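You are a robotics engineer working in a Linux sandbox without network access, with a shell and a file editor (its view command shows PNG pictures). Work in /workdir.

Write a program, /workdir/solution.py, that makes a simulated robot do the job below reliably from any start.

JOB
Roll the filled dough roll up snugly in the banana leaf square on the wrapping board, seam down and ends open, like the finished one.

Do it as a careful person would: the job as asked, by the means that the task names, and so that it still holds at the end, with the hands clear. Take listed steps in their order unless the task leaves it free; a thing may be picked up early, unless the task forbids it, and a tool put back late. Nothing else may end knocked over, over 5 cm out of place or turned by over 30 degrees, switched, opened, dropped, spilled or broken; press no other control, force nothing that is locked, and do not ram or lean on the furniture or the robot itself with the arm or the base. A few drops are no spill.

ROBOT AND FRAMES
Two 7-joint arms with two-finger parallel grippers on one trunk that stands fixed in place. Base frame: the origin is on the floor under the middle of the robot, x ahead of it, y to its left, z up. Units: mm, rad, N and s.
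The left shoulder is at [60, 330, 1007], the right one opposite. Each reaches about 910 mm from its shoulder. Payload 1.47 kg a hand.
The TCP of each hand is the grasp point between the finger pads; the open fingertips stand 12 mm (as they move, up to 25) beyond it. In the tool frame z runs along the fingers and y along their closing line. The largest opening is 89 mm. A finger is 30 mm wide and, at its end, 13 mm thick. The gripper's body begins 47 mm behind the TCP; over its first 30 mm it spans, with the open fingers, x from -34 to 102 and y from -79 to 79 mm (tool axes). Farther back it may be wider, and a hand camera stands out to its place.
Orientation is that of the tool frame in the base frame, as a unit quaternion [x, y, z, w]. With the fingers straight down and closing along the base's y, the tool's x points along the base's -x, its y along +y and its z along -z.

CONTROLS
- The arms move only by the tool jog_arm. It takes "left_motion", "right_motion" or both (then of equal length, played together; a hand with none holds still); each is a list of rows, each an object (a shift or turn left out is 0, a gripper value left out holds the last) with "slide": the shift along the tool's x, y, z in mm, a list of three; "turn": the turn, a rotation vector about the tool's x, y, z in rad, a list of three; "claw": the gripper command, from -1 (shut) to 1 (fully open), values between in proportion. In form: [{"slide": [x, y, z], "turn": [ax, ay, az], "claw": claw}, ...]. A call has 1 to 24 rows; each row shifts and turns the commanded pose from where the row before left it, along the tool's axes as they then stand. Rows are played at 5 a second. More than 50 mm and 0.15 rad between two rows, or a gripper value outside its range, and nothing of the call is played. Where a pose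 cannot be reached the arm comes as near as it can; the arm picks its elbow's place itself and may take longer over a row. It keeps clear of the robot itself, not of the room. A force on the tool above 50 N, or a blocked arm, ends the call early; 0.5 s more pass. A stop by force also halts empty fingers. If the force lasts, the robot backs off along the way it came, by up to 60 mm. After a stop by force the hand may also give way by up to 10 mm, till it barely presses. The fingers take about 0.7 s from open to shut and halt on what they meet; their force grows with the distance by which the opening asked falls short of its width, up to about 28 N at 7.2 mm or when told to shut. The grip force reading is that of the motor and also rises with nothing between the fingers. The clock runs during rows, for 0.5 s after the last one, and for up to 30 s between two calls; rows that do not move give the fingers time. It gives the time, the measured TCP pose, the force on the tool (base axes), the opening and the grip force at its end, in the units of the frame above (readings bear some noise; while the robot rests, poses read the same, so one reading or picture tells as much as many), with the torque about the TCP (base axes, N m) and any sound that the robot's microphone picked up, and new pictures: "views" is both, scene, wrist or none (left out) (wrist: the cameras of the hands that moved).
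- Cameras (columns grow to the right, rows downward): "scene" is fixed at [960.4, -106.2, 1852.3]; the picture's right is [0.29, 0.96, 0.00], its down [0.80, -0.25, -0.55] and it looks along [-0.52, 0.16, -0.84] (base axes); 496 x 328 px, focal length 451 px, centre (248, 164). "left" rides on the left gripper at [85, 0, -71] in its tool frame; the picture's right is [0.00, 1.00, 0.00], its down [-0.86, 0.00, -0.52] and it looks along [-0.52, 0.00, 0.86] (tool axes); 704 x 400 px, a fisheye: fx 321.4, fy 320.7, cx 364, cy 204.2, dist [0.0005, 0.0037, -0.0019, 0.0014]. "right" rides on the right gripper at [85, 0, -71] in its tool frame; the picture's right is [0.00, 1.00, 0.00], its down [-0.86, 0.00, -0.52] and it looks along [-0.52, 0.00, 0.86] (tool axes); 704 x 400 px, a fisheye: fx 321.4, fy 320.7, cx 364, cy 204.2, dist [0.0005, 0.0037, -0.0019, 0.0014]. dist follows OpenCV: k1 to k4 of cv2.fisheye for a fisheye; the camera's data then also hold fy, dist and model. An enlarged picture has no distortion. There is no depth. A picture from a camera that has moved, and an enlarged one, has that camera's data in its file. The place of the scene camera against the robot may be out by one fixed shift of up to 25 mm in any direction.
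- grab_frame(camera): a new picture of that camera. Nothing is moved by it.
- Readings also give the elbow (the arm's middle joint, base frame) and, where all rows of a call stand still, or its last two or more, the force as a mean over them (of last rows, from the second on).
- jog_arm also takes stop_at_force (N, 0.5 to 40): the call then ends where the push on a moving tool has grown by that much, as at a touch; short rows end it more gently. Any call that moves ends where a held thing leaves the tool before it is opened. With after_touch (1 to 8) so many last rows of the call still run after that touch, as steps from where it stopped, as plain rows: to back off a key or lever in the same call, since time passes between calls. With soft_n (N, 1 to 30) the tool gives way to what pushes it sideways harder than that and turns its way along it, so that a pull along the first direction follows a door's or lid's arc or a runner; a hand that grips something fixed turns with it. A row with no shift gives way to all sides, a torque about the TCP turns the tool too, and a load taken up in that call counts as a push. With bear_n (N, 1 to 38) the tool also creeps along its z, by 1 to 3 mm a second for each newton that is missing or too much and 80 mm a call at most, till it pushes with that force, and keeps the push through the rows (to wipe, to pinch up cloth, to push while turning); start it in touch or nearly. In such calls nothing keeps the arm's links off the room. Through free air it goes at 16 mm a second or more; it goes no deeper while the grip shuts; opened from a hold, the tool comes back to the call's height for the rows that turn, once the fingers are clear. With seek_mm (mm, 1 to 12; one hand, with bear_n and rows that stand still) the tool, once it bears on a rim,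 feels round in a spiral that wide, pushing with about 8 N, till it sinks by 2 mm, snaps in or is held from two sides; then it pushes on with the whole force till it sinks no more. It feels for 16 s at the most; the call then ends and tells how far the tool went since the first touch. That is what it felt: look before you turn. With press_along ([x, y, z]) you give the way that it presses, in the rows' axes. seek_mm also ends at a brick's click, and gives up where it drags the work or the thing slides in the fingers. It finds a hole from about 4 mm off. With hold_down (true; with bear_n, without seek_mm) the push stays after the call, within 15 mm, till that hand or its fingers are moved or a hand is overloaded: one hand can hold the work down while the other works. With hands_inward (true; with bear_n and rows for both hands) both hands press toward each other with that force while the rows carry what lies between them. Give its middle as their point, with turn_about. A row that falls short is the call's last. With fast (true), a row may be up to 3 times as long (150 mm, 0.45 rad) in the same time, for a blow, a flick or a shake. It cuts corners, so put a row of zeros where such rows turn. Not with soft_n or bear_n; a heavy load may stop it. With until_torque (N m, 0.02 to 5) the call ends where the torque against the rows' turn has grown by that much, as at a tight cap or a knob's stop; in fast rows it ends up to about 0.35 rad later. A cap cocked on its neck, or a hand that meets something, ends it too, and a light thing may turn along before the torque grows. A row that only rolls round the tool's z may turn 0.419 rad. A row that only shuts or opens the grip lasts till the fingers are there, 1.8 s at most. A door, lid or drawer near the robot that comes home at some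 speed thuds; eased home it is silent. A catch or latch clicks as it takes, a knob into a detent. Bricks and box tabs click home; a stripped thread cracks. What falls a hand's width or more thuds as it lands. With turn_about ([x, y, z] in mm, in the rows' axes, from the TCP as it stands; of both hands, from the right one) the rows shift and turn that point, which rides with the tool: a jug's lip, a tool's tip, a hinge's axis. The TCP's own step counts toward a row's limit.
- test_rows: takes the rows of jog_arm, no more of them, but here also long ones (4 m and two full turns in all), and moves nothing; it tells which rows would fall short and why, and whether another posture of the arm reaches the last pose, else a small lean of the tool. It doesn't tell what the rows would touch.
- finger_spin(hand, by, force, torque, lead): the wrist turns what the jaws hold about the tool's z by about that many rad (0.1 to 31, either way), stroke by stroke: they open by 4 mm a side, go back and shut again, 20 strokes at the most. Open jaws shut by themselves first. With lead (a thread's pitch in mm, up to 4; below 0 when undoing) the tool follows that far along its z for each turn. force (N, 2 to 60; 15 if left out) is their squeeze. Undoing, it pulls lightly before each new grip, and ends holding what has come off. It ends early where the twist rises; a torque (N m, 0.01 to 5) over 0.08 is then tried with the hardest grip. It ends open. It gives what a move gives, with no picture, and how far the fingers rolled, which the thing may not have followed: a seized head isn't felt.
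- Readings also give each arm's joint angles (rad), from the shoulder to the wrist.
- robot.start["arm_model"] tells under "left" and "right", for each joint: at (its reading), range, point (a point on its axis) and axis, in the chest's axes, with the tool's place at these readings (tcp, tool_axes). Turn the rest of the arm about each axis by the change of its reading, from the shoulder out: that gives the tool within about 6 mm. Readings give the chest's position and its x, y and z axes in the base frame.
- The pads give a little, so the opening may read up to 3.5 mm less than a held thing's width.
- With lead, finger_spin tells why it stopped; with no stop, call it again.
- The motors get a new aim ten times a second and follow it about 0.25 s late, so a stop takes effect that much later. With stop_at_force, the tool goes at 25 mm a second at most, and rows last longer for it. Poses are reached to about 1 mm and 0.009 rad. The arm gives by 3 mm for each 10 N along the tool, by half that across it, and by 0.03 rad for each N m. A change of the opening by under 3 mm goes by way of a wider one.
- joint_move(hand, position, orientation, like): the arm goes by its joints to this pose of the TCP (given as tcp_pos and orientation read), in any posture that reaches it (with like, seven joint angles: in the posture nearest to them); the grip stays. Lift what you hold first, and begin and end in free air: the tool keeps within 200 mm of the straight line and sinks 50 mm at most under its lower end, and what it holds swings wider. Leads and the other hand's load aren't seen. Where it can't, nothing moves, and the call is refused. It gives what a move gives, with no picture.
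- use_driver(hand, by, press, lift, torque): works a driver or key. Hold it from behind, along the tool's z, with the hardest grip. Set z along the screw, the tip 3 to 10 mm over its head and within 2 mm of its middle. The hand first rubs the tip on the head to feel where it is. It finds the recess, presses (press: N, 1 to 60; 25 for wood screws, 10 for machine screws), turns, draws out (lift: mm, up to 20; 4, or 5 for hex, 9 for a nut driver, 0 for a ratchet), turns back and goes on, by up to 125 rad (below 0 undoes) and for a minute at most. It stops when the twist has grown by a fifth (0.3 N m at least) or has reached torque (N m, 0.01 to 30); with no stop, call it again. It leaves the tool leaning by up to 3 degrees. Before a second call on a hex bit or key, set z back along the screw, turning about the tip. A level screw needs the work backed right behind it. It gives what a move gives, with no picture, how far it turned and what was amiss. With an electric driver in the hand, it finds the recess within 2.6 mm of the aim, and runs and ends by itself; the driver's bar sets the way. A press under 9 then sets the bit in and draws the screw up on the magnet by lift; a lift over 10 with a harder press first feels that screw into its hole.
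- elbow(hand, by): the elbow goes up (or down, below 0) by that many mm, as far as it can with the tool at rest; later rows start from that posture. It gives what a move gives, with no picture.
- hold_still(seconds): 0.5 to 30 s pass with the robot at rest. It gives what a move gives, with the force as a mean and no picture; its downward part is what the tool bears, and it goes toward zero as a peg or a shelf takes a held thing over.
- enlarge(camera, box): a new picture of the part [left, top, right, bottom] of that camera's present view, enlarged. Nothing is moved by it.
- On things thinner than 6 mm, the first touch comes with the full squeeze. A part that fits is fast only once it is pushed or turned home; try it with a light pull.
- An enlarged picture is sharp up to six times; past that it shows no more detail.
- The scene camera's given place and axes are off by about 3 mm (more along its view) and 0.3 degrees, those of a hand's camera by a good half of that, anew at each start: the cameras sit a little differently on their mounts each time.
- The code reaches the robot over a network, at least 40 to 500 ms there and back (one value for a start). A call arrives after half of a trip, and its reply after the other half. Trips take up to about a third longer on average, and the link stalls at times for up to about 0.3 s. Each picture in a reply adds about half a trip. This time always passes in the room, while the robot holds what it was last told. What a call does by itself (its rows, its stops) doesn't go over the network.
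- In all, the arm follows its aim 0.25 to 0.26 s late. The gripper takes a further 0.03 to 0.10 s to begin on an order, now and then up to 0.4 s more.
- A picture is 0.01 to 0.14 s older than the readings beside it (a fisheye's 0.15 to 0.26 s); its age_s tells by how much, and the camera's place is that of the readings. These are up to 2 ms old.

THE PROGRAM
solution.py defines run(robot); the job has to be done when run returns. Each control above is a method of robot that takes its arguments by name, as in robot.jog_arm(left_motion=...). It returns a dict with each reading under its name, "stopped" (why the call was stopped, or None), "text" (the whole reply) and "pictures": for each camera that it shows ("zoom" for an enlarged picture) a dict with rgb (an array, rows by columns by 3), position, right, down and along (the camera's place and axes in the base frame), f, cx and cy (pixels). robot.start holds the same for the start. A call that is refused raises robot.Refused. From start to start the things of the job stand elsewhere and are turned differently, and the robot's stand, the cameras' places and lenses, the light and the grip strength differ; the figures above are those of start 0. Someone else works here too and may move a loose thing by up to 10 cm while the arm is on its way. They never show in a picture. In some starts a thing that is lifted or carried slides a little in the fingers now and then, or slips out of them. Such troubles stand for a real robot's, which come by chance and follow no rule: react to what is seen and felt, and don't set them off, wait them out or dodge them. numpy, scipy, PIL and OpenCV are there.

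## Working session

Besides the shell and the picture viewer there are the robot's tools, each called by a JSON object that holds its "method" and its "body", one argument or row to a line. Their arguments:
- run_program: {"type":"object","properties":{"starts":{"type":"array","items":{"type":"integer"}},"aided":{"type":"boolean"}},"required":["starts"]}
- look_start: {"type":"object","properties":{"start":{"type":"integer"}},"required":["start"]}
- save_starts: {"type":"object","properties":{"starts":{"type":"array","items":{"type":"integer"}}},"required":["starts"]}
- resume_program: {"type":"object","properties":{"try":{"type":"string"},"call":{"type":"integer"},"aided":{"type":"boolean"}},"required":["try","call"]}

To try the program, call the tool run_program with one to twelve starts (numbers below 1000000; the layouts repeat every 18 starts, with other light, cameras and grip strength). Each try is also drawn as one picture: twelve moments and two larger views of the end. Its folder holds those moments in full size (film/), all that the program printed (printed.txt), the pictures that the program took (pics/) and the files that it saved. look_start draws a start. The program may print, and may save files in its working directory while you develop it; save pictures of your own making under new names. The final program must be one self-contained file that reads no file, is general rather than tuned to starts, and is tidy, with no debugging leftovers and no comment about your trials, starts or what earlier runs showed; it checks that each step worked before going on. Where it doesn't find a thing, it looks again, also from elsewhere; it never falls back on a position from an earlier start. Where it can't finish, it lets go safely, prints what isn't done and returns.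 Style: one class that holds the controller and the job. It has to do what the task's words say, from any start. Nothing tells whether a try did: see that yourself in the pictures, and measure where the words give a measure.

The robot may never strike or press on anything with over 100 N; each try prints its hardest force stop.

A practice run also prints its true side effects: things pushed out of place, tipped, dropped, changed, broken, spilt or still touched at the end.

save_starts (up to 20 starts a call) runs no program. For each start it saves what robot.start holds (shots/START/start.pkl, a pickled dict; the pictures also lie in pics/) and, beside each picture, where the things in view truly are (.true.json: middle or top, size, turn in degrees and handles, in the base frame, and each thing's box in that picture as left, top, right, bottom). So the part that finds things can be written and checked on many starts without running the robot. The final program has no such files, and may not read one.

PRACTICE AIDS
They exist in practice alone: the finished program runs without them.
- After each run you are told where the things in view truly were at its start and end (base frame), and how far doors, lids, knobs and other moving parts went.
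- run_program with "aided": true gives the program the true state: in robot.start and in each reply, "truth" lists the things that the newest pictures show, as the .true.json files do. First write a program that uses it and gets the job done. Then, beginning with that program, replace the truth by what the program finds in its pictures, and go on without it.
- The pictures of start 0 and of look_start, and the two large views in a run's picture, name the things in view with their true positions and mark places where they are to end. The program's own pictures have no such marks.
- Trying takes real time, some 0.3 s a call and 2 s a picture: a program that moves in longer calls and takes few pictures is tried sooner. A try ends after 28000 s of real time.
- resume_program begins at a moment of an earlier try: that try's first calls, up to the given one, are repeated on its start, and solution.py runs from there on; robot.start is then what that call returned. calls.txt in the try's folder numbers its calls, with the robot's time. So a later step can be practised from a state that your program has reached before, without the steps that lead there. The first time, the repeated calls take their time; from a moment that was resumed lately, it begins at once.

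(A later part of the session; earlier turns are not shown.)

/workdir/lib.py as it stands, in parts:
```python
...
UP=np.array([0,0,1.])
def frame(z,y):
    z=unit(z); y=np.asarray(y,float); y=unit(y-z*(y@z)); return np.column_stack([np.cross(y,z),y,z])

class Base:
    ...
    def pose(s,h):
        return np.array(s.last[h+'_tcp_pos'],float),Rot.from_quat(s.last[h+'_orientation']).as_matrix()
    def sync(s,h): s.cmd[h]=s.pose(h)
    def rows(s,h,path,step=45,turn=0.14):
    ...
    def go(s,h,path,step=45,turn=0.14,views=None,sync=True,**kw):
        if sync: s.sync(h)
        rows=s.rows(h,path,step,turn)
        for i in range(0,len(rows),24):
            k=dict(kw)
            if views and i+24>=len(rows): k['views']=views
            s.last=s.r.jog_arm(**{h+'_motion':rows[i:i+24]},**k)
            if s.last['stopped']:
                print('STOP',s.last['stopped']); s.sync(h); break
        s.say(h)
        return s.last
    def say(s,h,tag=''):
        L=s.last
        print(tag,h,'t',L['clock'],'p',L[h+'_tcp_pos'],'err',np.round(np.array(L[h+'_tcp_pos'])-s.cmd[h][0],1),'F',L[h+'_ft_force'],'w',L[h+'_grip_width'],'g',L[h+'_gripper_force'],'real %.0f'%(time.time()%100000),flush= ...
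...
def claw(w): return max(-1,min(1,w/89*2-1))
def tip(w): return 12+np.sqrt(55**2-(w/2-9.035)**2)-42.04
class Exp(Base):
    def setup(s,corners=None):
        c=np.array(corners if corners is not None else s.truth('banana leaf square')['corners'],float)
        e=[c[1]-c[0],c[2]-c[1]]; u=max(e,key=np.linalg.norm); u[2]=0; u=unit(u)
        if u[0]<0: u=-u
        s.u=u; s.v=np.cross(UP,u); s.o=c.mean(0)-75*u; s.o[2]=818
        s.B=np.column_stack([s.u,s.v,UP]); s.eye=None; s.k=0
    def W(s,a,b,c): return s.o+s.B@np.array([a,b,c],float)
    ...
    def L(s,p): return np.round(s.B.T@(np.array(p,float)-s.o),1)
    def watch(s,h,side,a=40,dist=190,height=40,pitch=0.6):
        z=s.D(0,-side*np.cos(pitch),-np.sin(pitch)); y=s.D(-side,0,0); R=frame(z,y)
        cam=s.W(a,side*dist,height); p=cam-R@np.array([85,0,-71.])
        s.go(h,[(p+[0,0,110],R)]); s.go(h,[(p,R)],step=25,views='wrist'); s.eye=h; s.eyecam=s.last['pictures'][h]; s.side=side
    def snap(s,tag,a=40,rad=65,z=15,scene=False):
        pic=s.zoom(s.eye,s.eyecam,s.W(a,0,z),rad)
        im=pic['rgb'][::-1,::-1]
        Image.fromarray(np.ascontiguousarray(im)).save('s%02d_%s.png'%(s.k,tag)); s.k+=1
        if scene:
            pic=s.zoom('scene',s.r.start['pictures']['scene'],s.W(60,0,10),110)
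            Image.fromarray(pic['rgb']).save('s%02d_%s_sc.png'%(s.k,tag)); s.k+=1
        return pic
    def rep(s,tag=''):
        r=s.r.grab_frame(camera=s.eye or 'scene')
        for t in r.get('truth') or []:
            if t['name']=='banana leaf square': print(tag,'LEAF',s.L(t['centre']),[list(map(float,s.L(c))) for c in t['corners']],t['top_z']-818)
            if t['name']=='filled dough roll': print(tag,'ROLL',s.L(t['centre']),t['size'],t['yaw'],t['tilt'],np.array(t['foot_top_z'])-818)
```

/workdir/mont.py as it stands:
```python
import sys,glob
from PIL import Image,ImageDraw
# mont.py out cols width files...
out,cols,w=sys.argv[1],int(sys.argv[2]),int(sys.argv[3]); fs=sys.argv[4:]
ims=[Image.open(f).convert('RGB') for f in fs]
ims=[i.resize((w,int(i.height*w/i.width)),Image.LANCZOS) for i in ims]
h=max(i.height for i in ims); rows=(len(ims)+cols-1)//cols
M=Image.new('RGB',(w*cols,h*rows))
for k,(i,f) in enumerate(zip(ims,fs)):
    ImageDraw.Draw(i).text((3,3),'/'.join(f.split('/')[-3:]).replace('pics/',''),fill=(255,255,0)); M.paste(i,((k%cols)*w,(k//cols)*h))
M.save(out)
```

View /workdir/m.png

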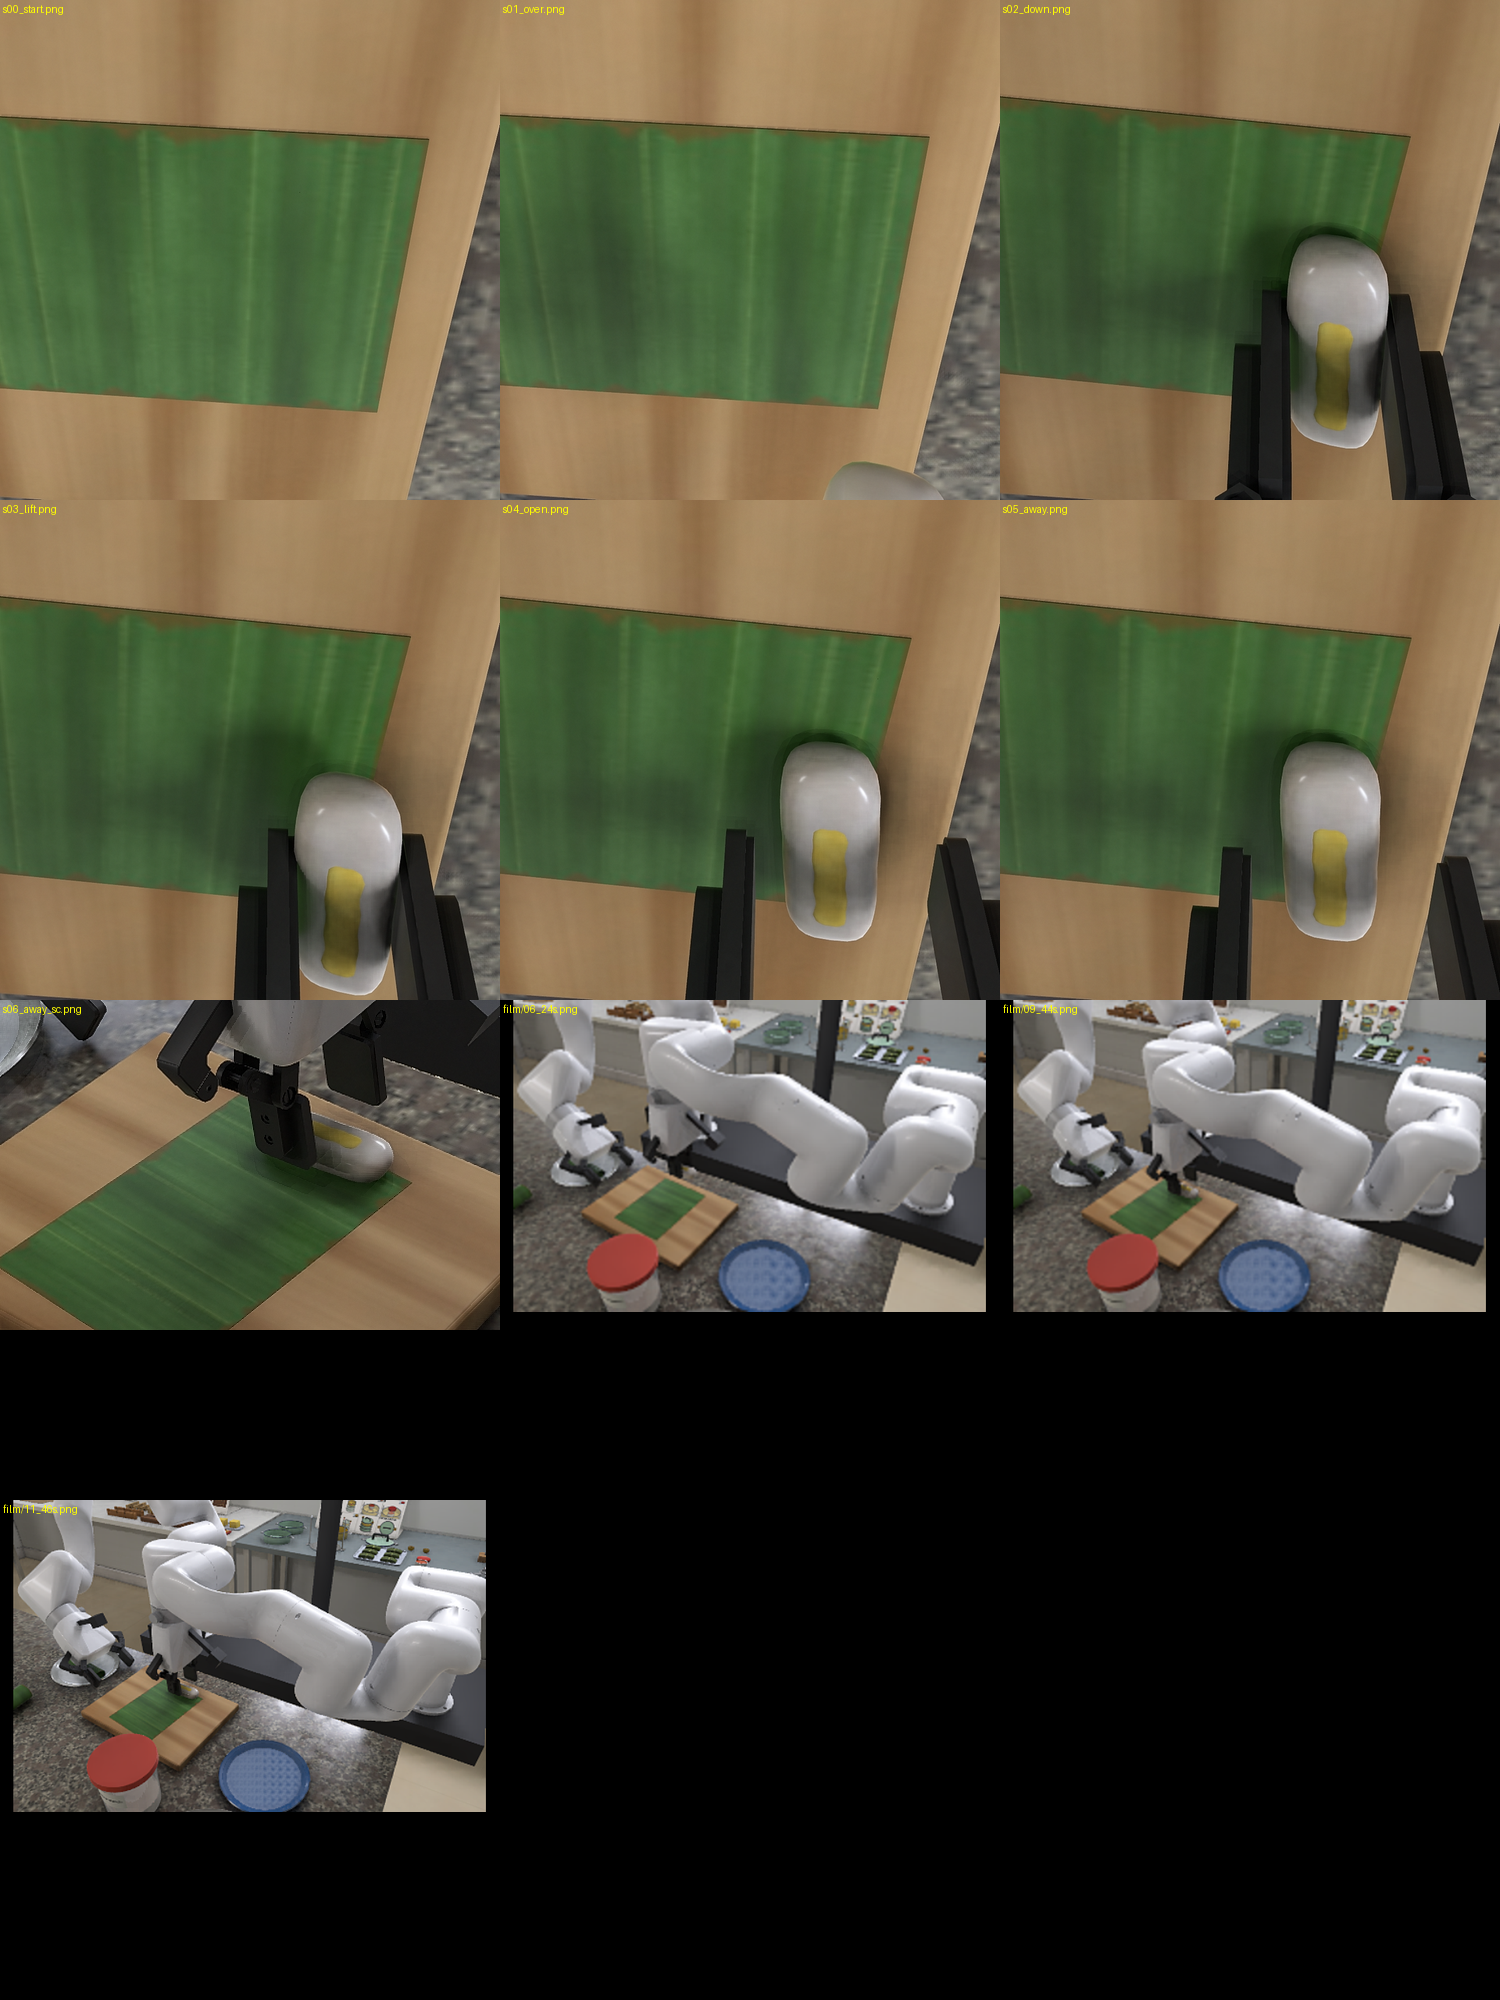

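```bash
cd /workdir; sed -i 's/y=s.D(-side,0,0); R=frame(z,y)/y=s.D(side,0,0); R=frame(z,y)/' lib.py
cat > e3.py <<'E'
def run(robot):
    b=Exp(robot); b.setup()
    b.watch('left',1,a=30,dist=230,height=45)
    b.snap('start',a=30,rad=80)
    Q=frame(-UP,-b.u)
    h='right'
    b.go(h,[(b.W(40,0,80),Q,claw(60))]); b.go(h,[(b.W(40,0,32),Q)],step=20)
    b.go(h,[(b.W(40,0,15),Q)],step=1,stop_at_force=2); print(b.L(b.pose(h)[0]), tip(60)); b.rep(); b.snap('touch',a=30,rad=80)
    z=b.L(b.pose(h)[0])[2]
    for w in (50,40,30,20,10):
        b.go(h,[(b.W(40,0,z+tip(w)-tip(60)),Q,claw(w))]*2); b.rep(); b.snap('w%d'%w,a=30,rad=80)
    b.go(h,[(b.W(40,0,z+tip(w)-tip(60)),Q,claw(0))]*3)
    b.go(h,[(b.W(40,0,z+30),Q)],step=5); b.rep(); b.snap('up',a=30,rad=80,z=25)
    b.go(h,[(b.W(40,0,z+70),Q)],step=5); b.rep(); b.snap('up',a=30,rad=80,z=25,scene=True)
    b.go(h,[(b.W(40,0,z+20),Q)],step=5); b.go(h,[(b.W(40,0,z+20),Q,claw(60))]*4);b.go(h,[(b.W(40,0,z+80),Q)],step=15); b.rep(); b.snap('rel',a=30,rad=80,z=25,scene=True)
E
cat lib.py e3.py > solution.py
```

```text
(no output)
```

{"method": "run_program", "body": {
  "starts": [17],
  "aided": true
}}

```text
start 17: the program ran to its end; ended at 56 s after 42 calls; force stops 0; side effects: none; picture: runs/004_start17/film.png
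truly, at the start (base frame, mm): banana leaf square middle [532.0, -34.0, 818.0]; filled dough roll middle [369.0, 200.0, 813.0], turned -43.0 degrees; wrapping board middle [534.0, -32.0, 809.0], turned -45.0 degrees; blue saucer middle [369.0, 200.0, 808.0], turned 137.0 degrees; finished leaf roll middle [710.0, -202.0, 815.0], turned -53.0 degrees; white saucer middle [711.0, -202.0, 808.0], turned 135.0 degrees; starch tub lid middle [622.0, 198.0, 897.0], turned 135.0 degrees; starch tub middle [622.0, 198.0, 850.0], turned 135.0 degrees; steel mixing bowl middle [544.0, 403.0, 845.0], turned 135.0 degrees
truly, at the end (base frame, mm): banana leaf square middle [532.0, -34.0, 818.0]; filled dough roll middle [369.0, 200.0, 813.0], turned -43.0 degrees; wrapping board middle [534.0, -32.0, 809.0], turned -45.0 degrees; blue saucer middle [369.0, 200.0, 808.0], turned 137.0 degrees; starch tub lid middle [622.0, 198.0, 897.0], turned 135.0 degrees; starch tub middle [622.0, 198.0, 850.0], turned 135.0 degrees; finished leaf roll middle [710.0, -202.0, 815.0], turned -53.0 degrees; white saucer middle [711.0, -202.0, 808.0], turned 135.0 degrees; steel mixing bowl middle [544.0, 403.0, 845.0], turned 135.0 degrees
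2.1 -52.8  -1.8] F [0.2, 0.8, -0.2] w 49.9 g 0.1 real 47815
 LEAF [75.4 -0.4  0. ] [[0.4, 57.6, 0.0], [-0.3, -57.6, 0.0], [149.6, -57.6, 0.0], [150.3, 57.6, 0.0]] 0.0
 ROLL [125.6 280.4  -5. ] [72.0, 26.0, 17.0] -43.0 3 [-14.   5.]
 right t 42.7 p [434.7, -111.5, 849.4] err [-72.1 -52.8  -3. ] F [-0.6, -0.5, 0.3] w 40.0 g 0.1 real 47818
 LEAF [75.4 -0.4  0. ] [[0.4, 57.6, 0.0], [-0.3, -57.6, 0.0], [149.6, -57.6, 0.0], [150.3, 57.6, 0.0]] 0.0
 ROLL [125.6 280.4  -5. ] [72.0, 26.0, 17.0] -43.0 3 [-14.   5.]
 right t 44.1 p [434.7, -111.5, 849.4] err [-72.1 -52.8  -3.8] F [-0.9, 0.1, -0.3] w 30.2 g 0.1 real 47821
 LEAF [75.4 -0.4  0. ] [[0.4, 57.6, 0.0], [-0.3, -57.6, 0.0], [149.6, -57.6, 0.0], [150.3, 57.6, 0.0]] 0.0
 ROLL [125.6 280.4  -5. ] [72.0, 26.0, 17.0] -43.0 3 [-14.   5.]
 right t 45.6 p [434.7, -111.5, 849.4] err [-72.1 -52.8  -4.1] F [0.0, 0.7, -0.3] w 20.0 g 0.1 real 47825
 LEAF [75.4 -0.4  0. ] [[0.4, 57.6, 0.0], [-0.3, -57.6, 0.0], [149.6, -57.6, 0.0], [150.3, 57.6, 0.0]] 0.0
 ROLL [125.6 280.4  -5. ] [72.0, 26.0, 17.0] -43.0 3 [-14.   5.]
 right t 47.6 p [434.7, -111.5, 849.4] err [-72.1 -52.8  -4. ] F [-0.2, 0.6, 1.1] w 10.1 g 0.0 real 47828
 LEAF [75.4 -0.4  0. ] [[0.4, 57.6, 0.0], [-0.3, -57.6, 0.0], [149.6, -57.6, 0.0], [150.3, 57.6, 0.0]] 0.0
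 ROLL [125.6 280.4  -5. ] [72.0, 26.0, 17.0] -43.0 3 [-14.   5.]
 right t 49.6 p [434.7, -111.5, 849.4] err [-72.1 -52.8  -4. ] F [0.1, 0.0, -0.6] w 0.0 g 22.8 real 47832
 right t 50.4 p [434.7, -111.5, 849.4] err [-72.1 -52.8 -30. ] F [-0.5, -1.0, -0.9] w 0.0 g 22.9 real 47832
 LEAF [75.4 -0.4  0. ] [[0.4, 57.6, 0.0], [-0.3, -57.6, 0.0], [149.6, -57.6, 0.0], [150.3, 57.6, 0.0]] 0.0
 ROLL [125.6 280.4  -5. ] [72.0, 26.0, 17.0] -43.0 3 [-14.   5.]
 right t 51.8 p [434.7, -111.5, 849.4] err [-72.1 -52.8 -70. ] F [1.0, 0.2, 0.4] w 0.0 g 22.8 real 47836
 LEAF [75.4 -0.4  0. ] [[0.4, 57.6, 0.0], [-0.3, -57.6, 0.0], [149.6, -57.6, 0.0], [150.3, 57.6, 0.0]] 0.0
 ROLL [125.6 280.4  -5. ] [72.0, 26.0, 17.0] -43.0 3 [-14.   5.]
 right t 53.6 p [434.7, -111.5, 849.4] err [-72.1 -52.8 -20. ] F [0.7, 0.2, 0.4] w 0.0 g 23.2 real 47840
 right t 54.9 p [434.7, -111.5, 849.4] err [-72.1 -52.8 -20. ] F [-0.4, -0.2, 1.2] w 60.6 g 0.1 real 47840
 right t 55.6 p [434.7, -111.5, 849.4] err [-72.1 -52.8 -80. ] F [-0.9, 0.1, -0.3] w 60.6 g 0.1 real 47841
 LEAF [75.4 -0.4  0. ] [[0.4, 57.6, 0.0], [-0.3, -57.6, 0.0], [149.6, -57.6, 0.0], [150.3, 57.6, 0.0]] 0.0
 ROLL [125.6 280.4  -5. ] [72.0, 26.0, 17.0] -43.0 3 [-14.   5.]
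```

```bash
cd /workdir; cat runs/004_start17/printed.txt | head -12; cat runs/004_start17/calls.txt | head
```

```text
 left t 2.9 p [413.0, 21.0, 1003.3] err [ 0.6 -0.4  0.2] F [-0.2, -0.6, -0.5] w 88.9 g 0.0 real 47794
 left t 5.3 p [412.0, 21.0, 894.1] err [-0.4 -0.4  1. ] F [0.0, -0.1, 0.8] w 88.9 g 0.1 real 47796
 right t 10.5 p [482.3, -76.0, 962.3] err [-24.5 -17.3  64.3] F [0.1, 0.4, -0.4] w 60.1 g 0.0 real 47800
 right t 11.3 p [482.1, -75.5, 961.0] err [-24.7 -16.8 111. ] F [-0.6, 1.2, -0.1] w 60.1 g 0.2 real 47800
 right t 39.4 p [434.7, -111.6, 849.4] err [-72.1 -52.9  16.4] F [0.3, -0.4, -0.1] w 60.1 g 0.0 real 47812
[-48.3  13.6  31.4] 20.807505101037158
 LEAF [75.4 -0.4  0. ] [[0.4, 57.6, 0.0], [-0.3, -57.6, 0.0], [149.6, -57.6, 0.0], [150.3, 57.6, 0.0]] 0.0
 ROLL [125.6 280.4  -5. ] [72.0, 26.0, 17.0] -43.0 3 [-14.   5.]
 right t 40.7 p [434.7, -111.5, 849.4] err [-72.1 -52.8  -1.8] F [0.2, 0.8, -0.2] w 49.9 g 0.1 real 47815
 LEAF [75.4 -0.4  0. ] [[0.4, 57.6, 0.0], [-0.3, -57.6, 0.0], [149.6, -57.6, 0.0], [150.3, 57.6, 0.0]] 0.0
 ROLL [125.6 280.4  -5. ] [72.0, 26.0, 17.0] -43.0 3 [-14.   5.]
 right t 42.7 p [434.7, -111.5, 849.4] err [-72.1 -52.8  -3. ] F [-0.6, -0.5, 0.3] w 40.0 g 0.1 real 47818
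1 2.9 s jog_arm
2 5.3 s jog_arm
3 5.3 s enlarge
4 10.5 s jog_arm
5 11.3 s jog_arm
6 16.6 s jog_arm
7 22.0 s jog_arm
8 27.4 s jog_arm
9 32.9 s jog_arm
10 38.4 s jog_arm
```

View /workdir/runs/004_start17/film.png

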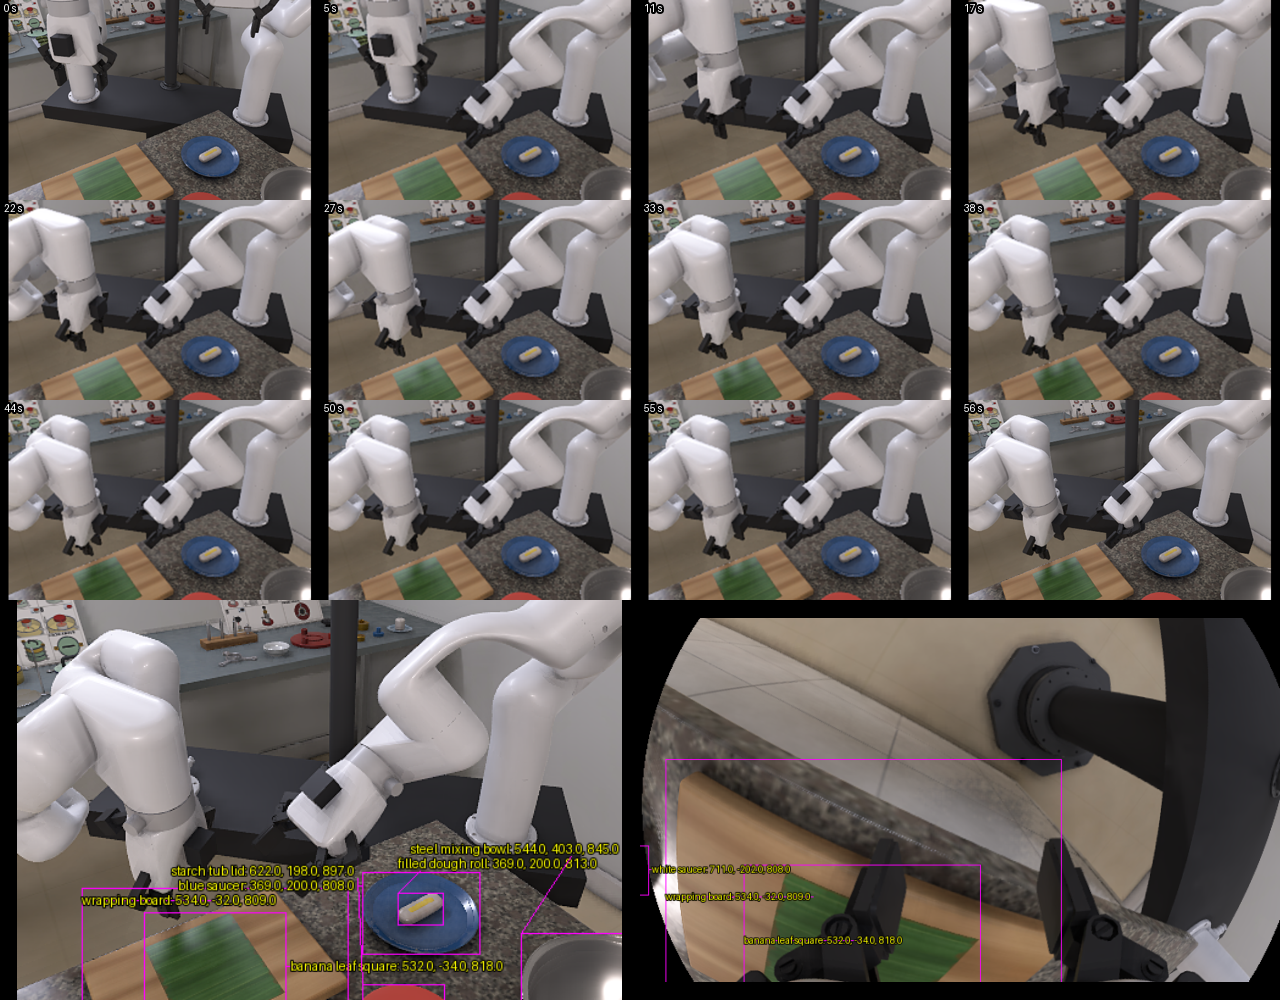

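```bash
cd /workdir; cat >> lib.py <<'E'
    def test(s,h,path):
        s.sync(h); rows=s.rows(h,path,1000,3); s.sync(h)
        r=s.r.test_rows(**{h+'_motion':rows}); print('TEST',{k:v for k,v in r.items() if k not in('pictures','truth')}); return r
E
cat > e3.py <<'E'
def run(robot):
    b=Exp(robot); b.setup()
    h='right'
    for sg in (1,-1):
        Q=frame(-UP,sg*b.u); b.test(h,[(b.W(40,0,80),Q),(b.W(40,0,20),Q)])
    b.watch('left',1,a=30,dist=230,height=45)
    b.snap('start',a=30,rad=80)
    for sg in (1,-1):
        Q=frame(-UP,sg*b.u); b.test(h,[(b.W(40,0,80),Q),(b.W(40,0,20),Q)])
    b.watch('left',1,a=30,dist=330,height=45)
    b.snap('start',a=30,rad=80)
    for sg in (1,-1):
        Q=frame(-UP,sg*b.u); b.test(h,[(b.W(40,0,80),Q),(b.W(40,0,20),Q)])
E
cat lib.py e3.py > solution.py
```

```text
(no output)
```

{"method": "run_program", "body": {
  "starts": [17],
  "aided": true
}}

```text
start 17: the program ran to its end; ended at 9 s after 12 calls; force stops 0; side effects: none; picture: runs/005_start17/film.png
truly, at the start (base frame, mm): banana leaf square middle [532.0, -34.0, 818.0]; filled dough roll middle [369.0, 200.0, 813.0], turned -43.0 degrees; wrapping board middle [534.0, -32.0, 809.0], turned -45.0 degrees; blue saucer middle [369.0, 200.0, 808.0], turned 137.0 degrees; finished leaf roll middle [710.0, -202.0, 815.0], turned -53.0 degrees; white saucer middle [711.0, -202.0, 808.0], turned 135.0 degrees; starch tub lid middle [622.0, 198.0, 897.0], turned 135.0 degrees; starch tub middle [622.0, 198.0, 850.0], turned 135.0 degrees; steel mixing bowl middle [544.0, 403.0, 845.0], turned 135.0 degrees
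truly, at the end (base frame, mm): banana leaf square middle [532.0, -34.0, 818.0]; filled dough roll middle [369.0, 200.0, 813.0], turned -43.0 degrees; blue saucer middle [369.0, 200.0, 808.0], turned 137.0 degrees; wrapping board middle [534.0, -32.0, 809.0], turned -45.0 degrees; starch tub lid middle [622.0, 198.0, 897.0], turned 135.0 degrees; starch tub middle [622.0, 198.0, 850.0], turned 135.0 degrees; finished leaf roll middle [710.0, -202.0, 815.0], turned -53.0 degrees; white saucer middle [711.0, -202.0, 808.0], turned 135.0 degrees; steel mixing bowl middle [544.0, 403.0, 845.0], turned 135.0 degrees; bean tub lid middle [718.0, 315.0, 897.0], turned 135.0 degrees; bean tub middle [718.0, 315.0, 850.0], turned 135.0 degrees
TEST {'stopped': None, 'text': 'every row is in reach', 'every row is in reach': ''}
TEST {'stopped': None, 'text': 'right hand would fall short: row 1, 2 (row 1: joint 7 at its end (1 is at the shoulder); short by 70.0 mm and 1.047 rad; another posture of the arm reaches the last pose)', 'right hand would fall short': 'row 1, 2 (row 1: joint 7 at its end (1 is at the shoulder); short by 70.0 mm and 1.047 rad; another posture of the arm reaches the last pose)'}
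 left t 2.9 p [412.8, 21.4, 1003.6] err [ 0.4 -0.   0.5] F [0.2, -0.2, 0.0] w 88.9 g 0.0 real 47883
 left t 4.5 p [410.7, 20.5, 893.3] err [-1.7 -0.9  0.2] F [0.0, -0.2, 0.9] w 88.9 g 0.1 real 47884
TEST {'stopped': None, 'text': 'every row is in reach', 'every row is in reach': ''}
TEST {'stopped': None, 'text': 'right hand would fall short: row 1, 2 (row 1: joint 7 at its end (1 is at the shoulder); short by 70.0 mm and 1.047 rad; another posture of the arm reaches the last pose)', 'right hand would fall short': 'row 1, 2 (row 1: joint 7 at its end (1 is at the shoulder); short by 70.0 mm and 1.047 rad; another posture of the arm reaches the last pose)'}
 left t 6.6 p [342.8, 93.7, 1003.6] err [1.1 1.5 0.5] F [0.2, 0.4, -0.3] w 88.9 g 0.1 real 47888
 left t 8.2 p [341.3, 91.9, 892.5] err [-0.4 -0.3 -0.6] F [-0.6, 1.2, -0.1] w 88.9 g 0.3 real 47889
TEST {'stopped': None, 'text': 'every row is in reach', 'every row is in reach': ''}
TEST {'stopped': None, 'text': 'right hand would fall short: row 1, 2 (row 1: joint 7 at its end (1 is at the shoulder); short by 70.0 mm and 1.047 rad; another posture of the arm reaches the last pose)', 'right hand would fall short': 'row 1, 2 (row 1: joint 7 at its end (1 is at the shoulder); short by 70.0 mm and 1.047 rad; another posture of the arm reaches the last pose)'}
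```

```bash
cd /workdir; python3 - <<'E'
s=open('lib.py').read()
s=s.replace("""        s.say(h)
        return s.last""","""        s.say(h)
        if np.linalg.norm(s.pose(h)[0]-s.cmd[h][0])>12: raise RuntimeError('off target')
        return s.last""")
s=s.replace("        im=pic['rgb'][::-1,::-1]\n","        im=pic['rgb'][::-1,::-1]\n")
open('lib.py','w').write(s)
E
cat > e3.py <<'E'
def run(robot):
    b=Exp(robot); b.setup()
    b.watch('left',1,a=30,dist=300,height=45)
    b.snap('start',a=30,rad=80)
    Q=frame(-UP,b.u)
    h='right'
    b.go(h,[(b.W(40,0,80),Q,claw(60))]); b.go(h,[(b.W(40,0,32),Q)],step=20)
    b.go(h,[(b.W(40,0,15),Q)],step=1,stop_at_force=2); print(b.L(b.pose(h)[0]), tip(60)); b.rep(); b.snap('touch',a=30,rad=80)
    z=b.L(b.pose(h)[0])[2]
    for w in (50,40,30,20,10):
        b.go(h,[(b.W(40,0,z+tip(w)-tip(60)),Q,claw(w))]*2); b.rep(); b.snap('w%d'%w,a=30,rad=80)
    b.go(h,[(b.W(40,0,z+tip(w)-tip(60)),Q,claw(0))]*3)
    b.go(h,[(b.W(40,0,z+30),Q)],step=5); b.rep(); b.snap('up',a=30,rad=80,z=25)
    b.go(h,[(b.W(40,0,z+70),Q)],step=5); b.rep(); b.snap('up',a=30,rad=80,z=25,scene=True)
    b.go(h,[(b.W(40,0,z+20),Q)],step=5); b.go(h,[(b.W(40,0,z+20),Q,claw(60))]*4);b.go(h,[(b.W(40,0,z+80),Q)],step=15); b.rep(); b.snap('rel',a=30,rad=80,z=25,scene=True)
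E
cat lib.py e3.py > solution.py
```

```text
(no output)
```

{"method": "run_program", "body": {
  "starts": [17],
  "aided": true
}}

```text
start 17: the program ran to its end; ended at 33 s after 37 calls; force stops 0; side effects: none; picture: runs/006_start17/film.png
truly, at the start (base frame, mm): banana leaf square middle [532.0, -34.0, 818.0]; filled dough roll middle [369.0, 200.0, 813.0], turned -43.0 degrees; wrapping board middle [534.0, -32.0, 809.0], turned -45.0 degrees; blue saucer middle [369.0, 200.0, 808.0], turned 137.0 degrees; finished leaf roll middle [710.0, -202.0, 815.0], turned -53.0 degrees; white saucer middle [711.0, -202.0, 808.0], turned 135.0 degrees; starch tub lid middle [622.0, 198.0, 897.0], turned 135.0 degrees; starch tub middle [622.0, 198.0, 850.0], turned 135.0 degrees; steel mixing bowl middle [544.0, 403.0, 845.0], turned 135.0 degrees
truly, at the end (base frame, mm): banana leaf square middle [526.0, -39.0, 821.0]; filled dough roll middle [369.0, 200.0, 813.0], turned -43.0 degrees; wrapping board middle [534.0, -32.0, 809.0], turned -45.0 degrees; blue saucer middle [369.0, 200.0, 808.0], turned 137.0 degrees; finished leaf roll middle [710.0, -202.0, 815.0], turned -53.0 degrees; white saucer middle [711.0, -202.0, 808.0], turned 135.0 degrees; starch tub lid middle [622.0, 198.0, 897.0], turned 135.0 degrees; starch tub middle [622.0, 198.0, 850.0], turned 135.0 degrees; steel mixing bowl middle [544.0, 403.0, 845.0], turned 135.0 degrees; bean tub lid middle [718.0, 315.0, 897.0], turned 135.0 degrees; bean tub middle [718.0, 315.0, 850.0], turned 135.0 degrees
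right t 12.1 p [505.8, -59.1, 842.2] err [-1.  -0.4  0.1] F [0.7, -0.4, 0.0] w 50.2 g 0.0 real 47938
 LEAF [79.6 -0.4  0. ] [[4.6, 57.6, 0.0], [4.6, -56.9, 0.0], [154.5, -56.9, 0.0], [154.5, 57.6, 0.0]] 0.0
 ROLL [125.6 280.4  -5. ] [72.0, 26.0, 17.0] -43.0 3 [-14.   5.]
 right t 13.6 p [507.0, -58.9, 843.2] err [ 0.2 -0.2 -0.1] F [0.0, 0.0, 0.7] w 39.9 g 0.7 real 47943
 LEAF [77.5  0.4  2. ] [[10.3, 57.6, 0.0], [5.3, -57.6, 0.0], [153.1, -54.1, 0.0], [148.9, 60.5, 0.0]] 16.0
 ROLL [125.6 280.4  -5. ] [72.0, 26.0, 17.0] -43.0 3 [-14.   5.]
 right t 15.2 p [506.7, -58.0, 844.1] err [-0.1  0.7 -0. ] F [0.0, -0.6, 0.6] w 30.2 g 0.1 real 47949
 LEAF [75.4  1.1  3. ] [[15.2, 58.3, 0.0], [11.0, -56.2, 0.0], [148.9, -54.1, 0.0], [143.9, 61.2, 0.0]] 20.0
 ROLL [125.6 280.4  -5. ] [72.0, 26.0, 17.0] -43.0 3 [-14.   5.]
 right t 16.8 p [506.8, -59.1, 844.5] err [ 0.  -0.4  0.1] F [0.2, 1.0, 0.8] w 20.1 g 0.5 real 47955
 LEAF [72.5 -0.4  3. ] [[16.7, 56.9, 0.0], [16.0, -58.3, 0.0], [141.8, -55.5, 0.0], [139.0, 59.0, 0.0]] 20.0
 ROLL [125.6 280.4  -5. ] [72.0, 26.0, 17.0] -43.0 3 [-14.   5.]
 right t 18.8 p [506.8, -59.2, 844.7] err [ 0.  -0.5  0.4] F [0.3, -0.8, 0.8] w 9.9 g 0.1 real 47961
 LEAF [70.4  0.4  3. ] [[19.5, 56.9, 0.0], [20.2, -58.3, 0.0], [137.6, -55.5, 0.0], [134.0, 59.8, 0.0]] 21.0
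 ROLL [125.6 280.4  -5. ] [72.0, 26.0, 17.0] -43.0 3 [-14.   5.]
 right t 20.5 p [507.0, -58.3, 844.9] err [0.2 0.4 0.6] F [0.3, 0.0, 3.1] w 2.0 g 9.4 real 47968
 right t 22.3 p [506.5, -58.5, 868.3] err [-0.3  0.2 -2. ] F [0.3, 0.2, 0.0] w 2.0 g 8.9 real 47972
 LEAF [64.7  0.4 15. ] [[28.7, 57.6, 11.0], [28.7, -56.9, 11.0], [126.3, -56.9, 0.0], [126.3, 57.6, 0.0]] 45.0
 ROLL [125.6 280.4  -5. ] [72.0, 26.0, 17.0] -43.0 3 [-14.   5.]
 right t 25.4 p [507.0, -59.1, 911.3] err [ 0.2 -0.4  1. ] F [0.7, -0.3, -0.6] w 2.0 g 8.8 real 47982
 LEAF [55.6 -0.4 46. ] [[28.7, 57.6, 54.0], [28.0, -57.6, 54.0], [100.1, -57.6, 0.0], [100.1, 56.9, 0.0]] 88.0
 ROLL [125.6 280.4  -5. ] [72.0, 26.0, 17.0] -43.0 3 [-14.   5.]
 right t 29.0 p [506.2, -59.2, 860.1] err [-0.6 -0.5 -0.2] F [1.0, -0.2, 0.2] w 2.0 g 9.2 real 47994
 right t 30.4 p [507.5, -58.9, 859.9] err [ 0.7 -0.2 -0.4] F [0.5, 0.1, 0.1] w 60.3 g 0.0 real 47996
 right t 31.9 p [506.4, -58.5, 920.8] err [-0.4  0.2  0.5] F [-0.2, -1.0, 0.5] w 60.3 g 0.1 real 47997
 LEAF [67.6  0.4  3. ] [[7.5, 57.6, 0.0], [9.6, -57.6, 0.0], [137.6, -56.9, 0.0], [136.9, 58.3, 0.0]] 18.0
 ROLL [125.6 280.4  -5. ] [72.0, 26.0, 17.0] -43.0 3 [-14.   5.]
```

```bash
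cd /workdir; cat runs/006_start17/printed.txt | head -8; cd runs/006_start17; python3 ../../mont.py /workdir/m.png 4 480 s0[1-9]*.png s1*.png
```

```text
 left t 2.5 p [363.1, 71.4, 1003.2] err [0.2 0.5 0.1] F [-0.1, -0.4, 0.0] w 88.9 g 0.0 real 47925
 left t 4.1 p [362.2, 68.8, 894.3] err [-0.7 -2.1  1.2] F [0.0, -0.1, 0.9] w 88.9 g 0.1 real 47927
 right t 6.4 p [506.9, -57.9, 897.8] err [ 0.1  0.8 -0.2] F [0.6, 0.7, 0.8] w 60.0 g 0.0 real 47930
 right t 7.5 p [506.7, -58.6, 849.8] err [-0.1  0.1 -0.2] F [-0.4, 1.2, 0.2] w 60.0 g 0.2 real 47930
STOP stopped in row 12 (right hand): the force on the tool changed by as much as was asked; the commanded pose now lies on the row's line, as far along as the tool got
 right t 10.6 p [506.8, -59.0, 840.3] err [0. 0. 0.] F [0.0, 1.1, 0.4] w 60.0 g 0.1 real 47933
[39.9 -0.2 22.3] 20.807505101037158
 LEAF [75.4 -0.4  0. ] [[0.4, 57.6, 0.0], [0.4, -58.3, 0.0], [151.0, -57.6, 0.0], [150.3, 57.6, 0.0]] 0.0
```

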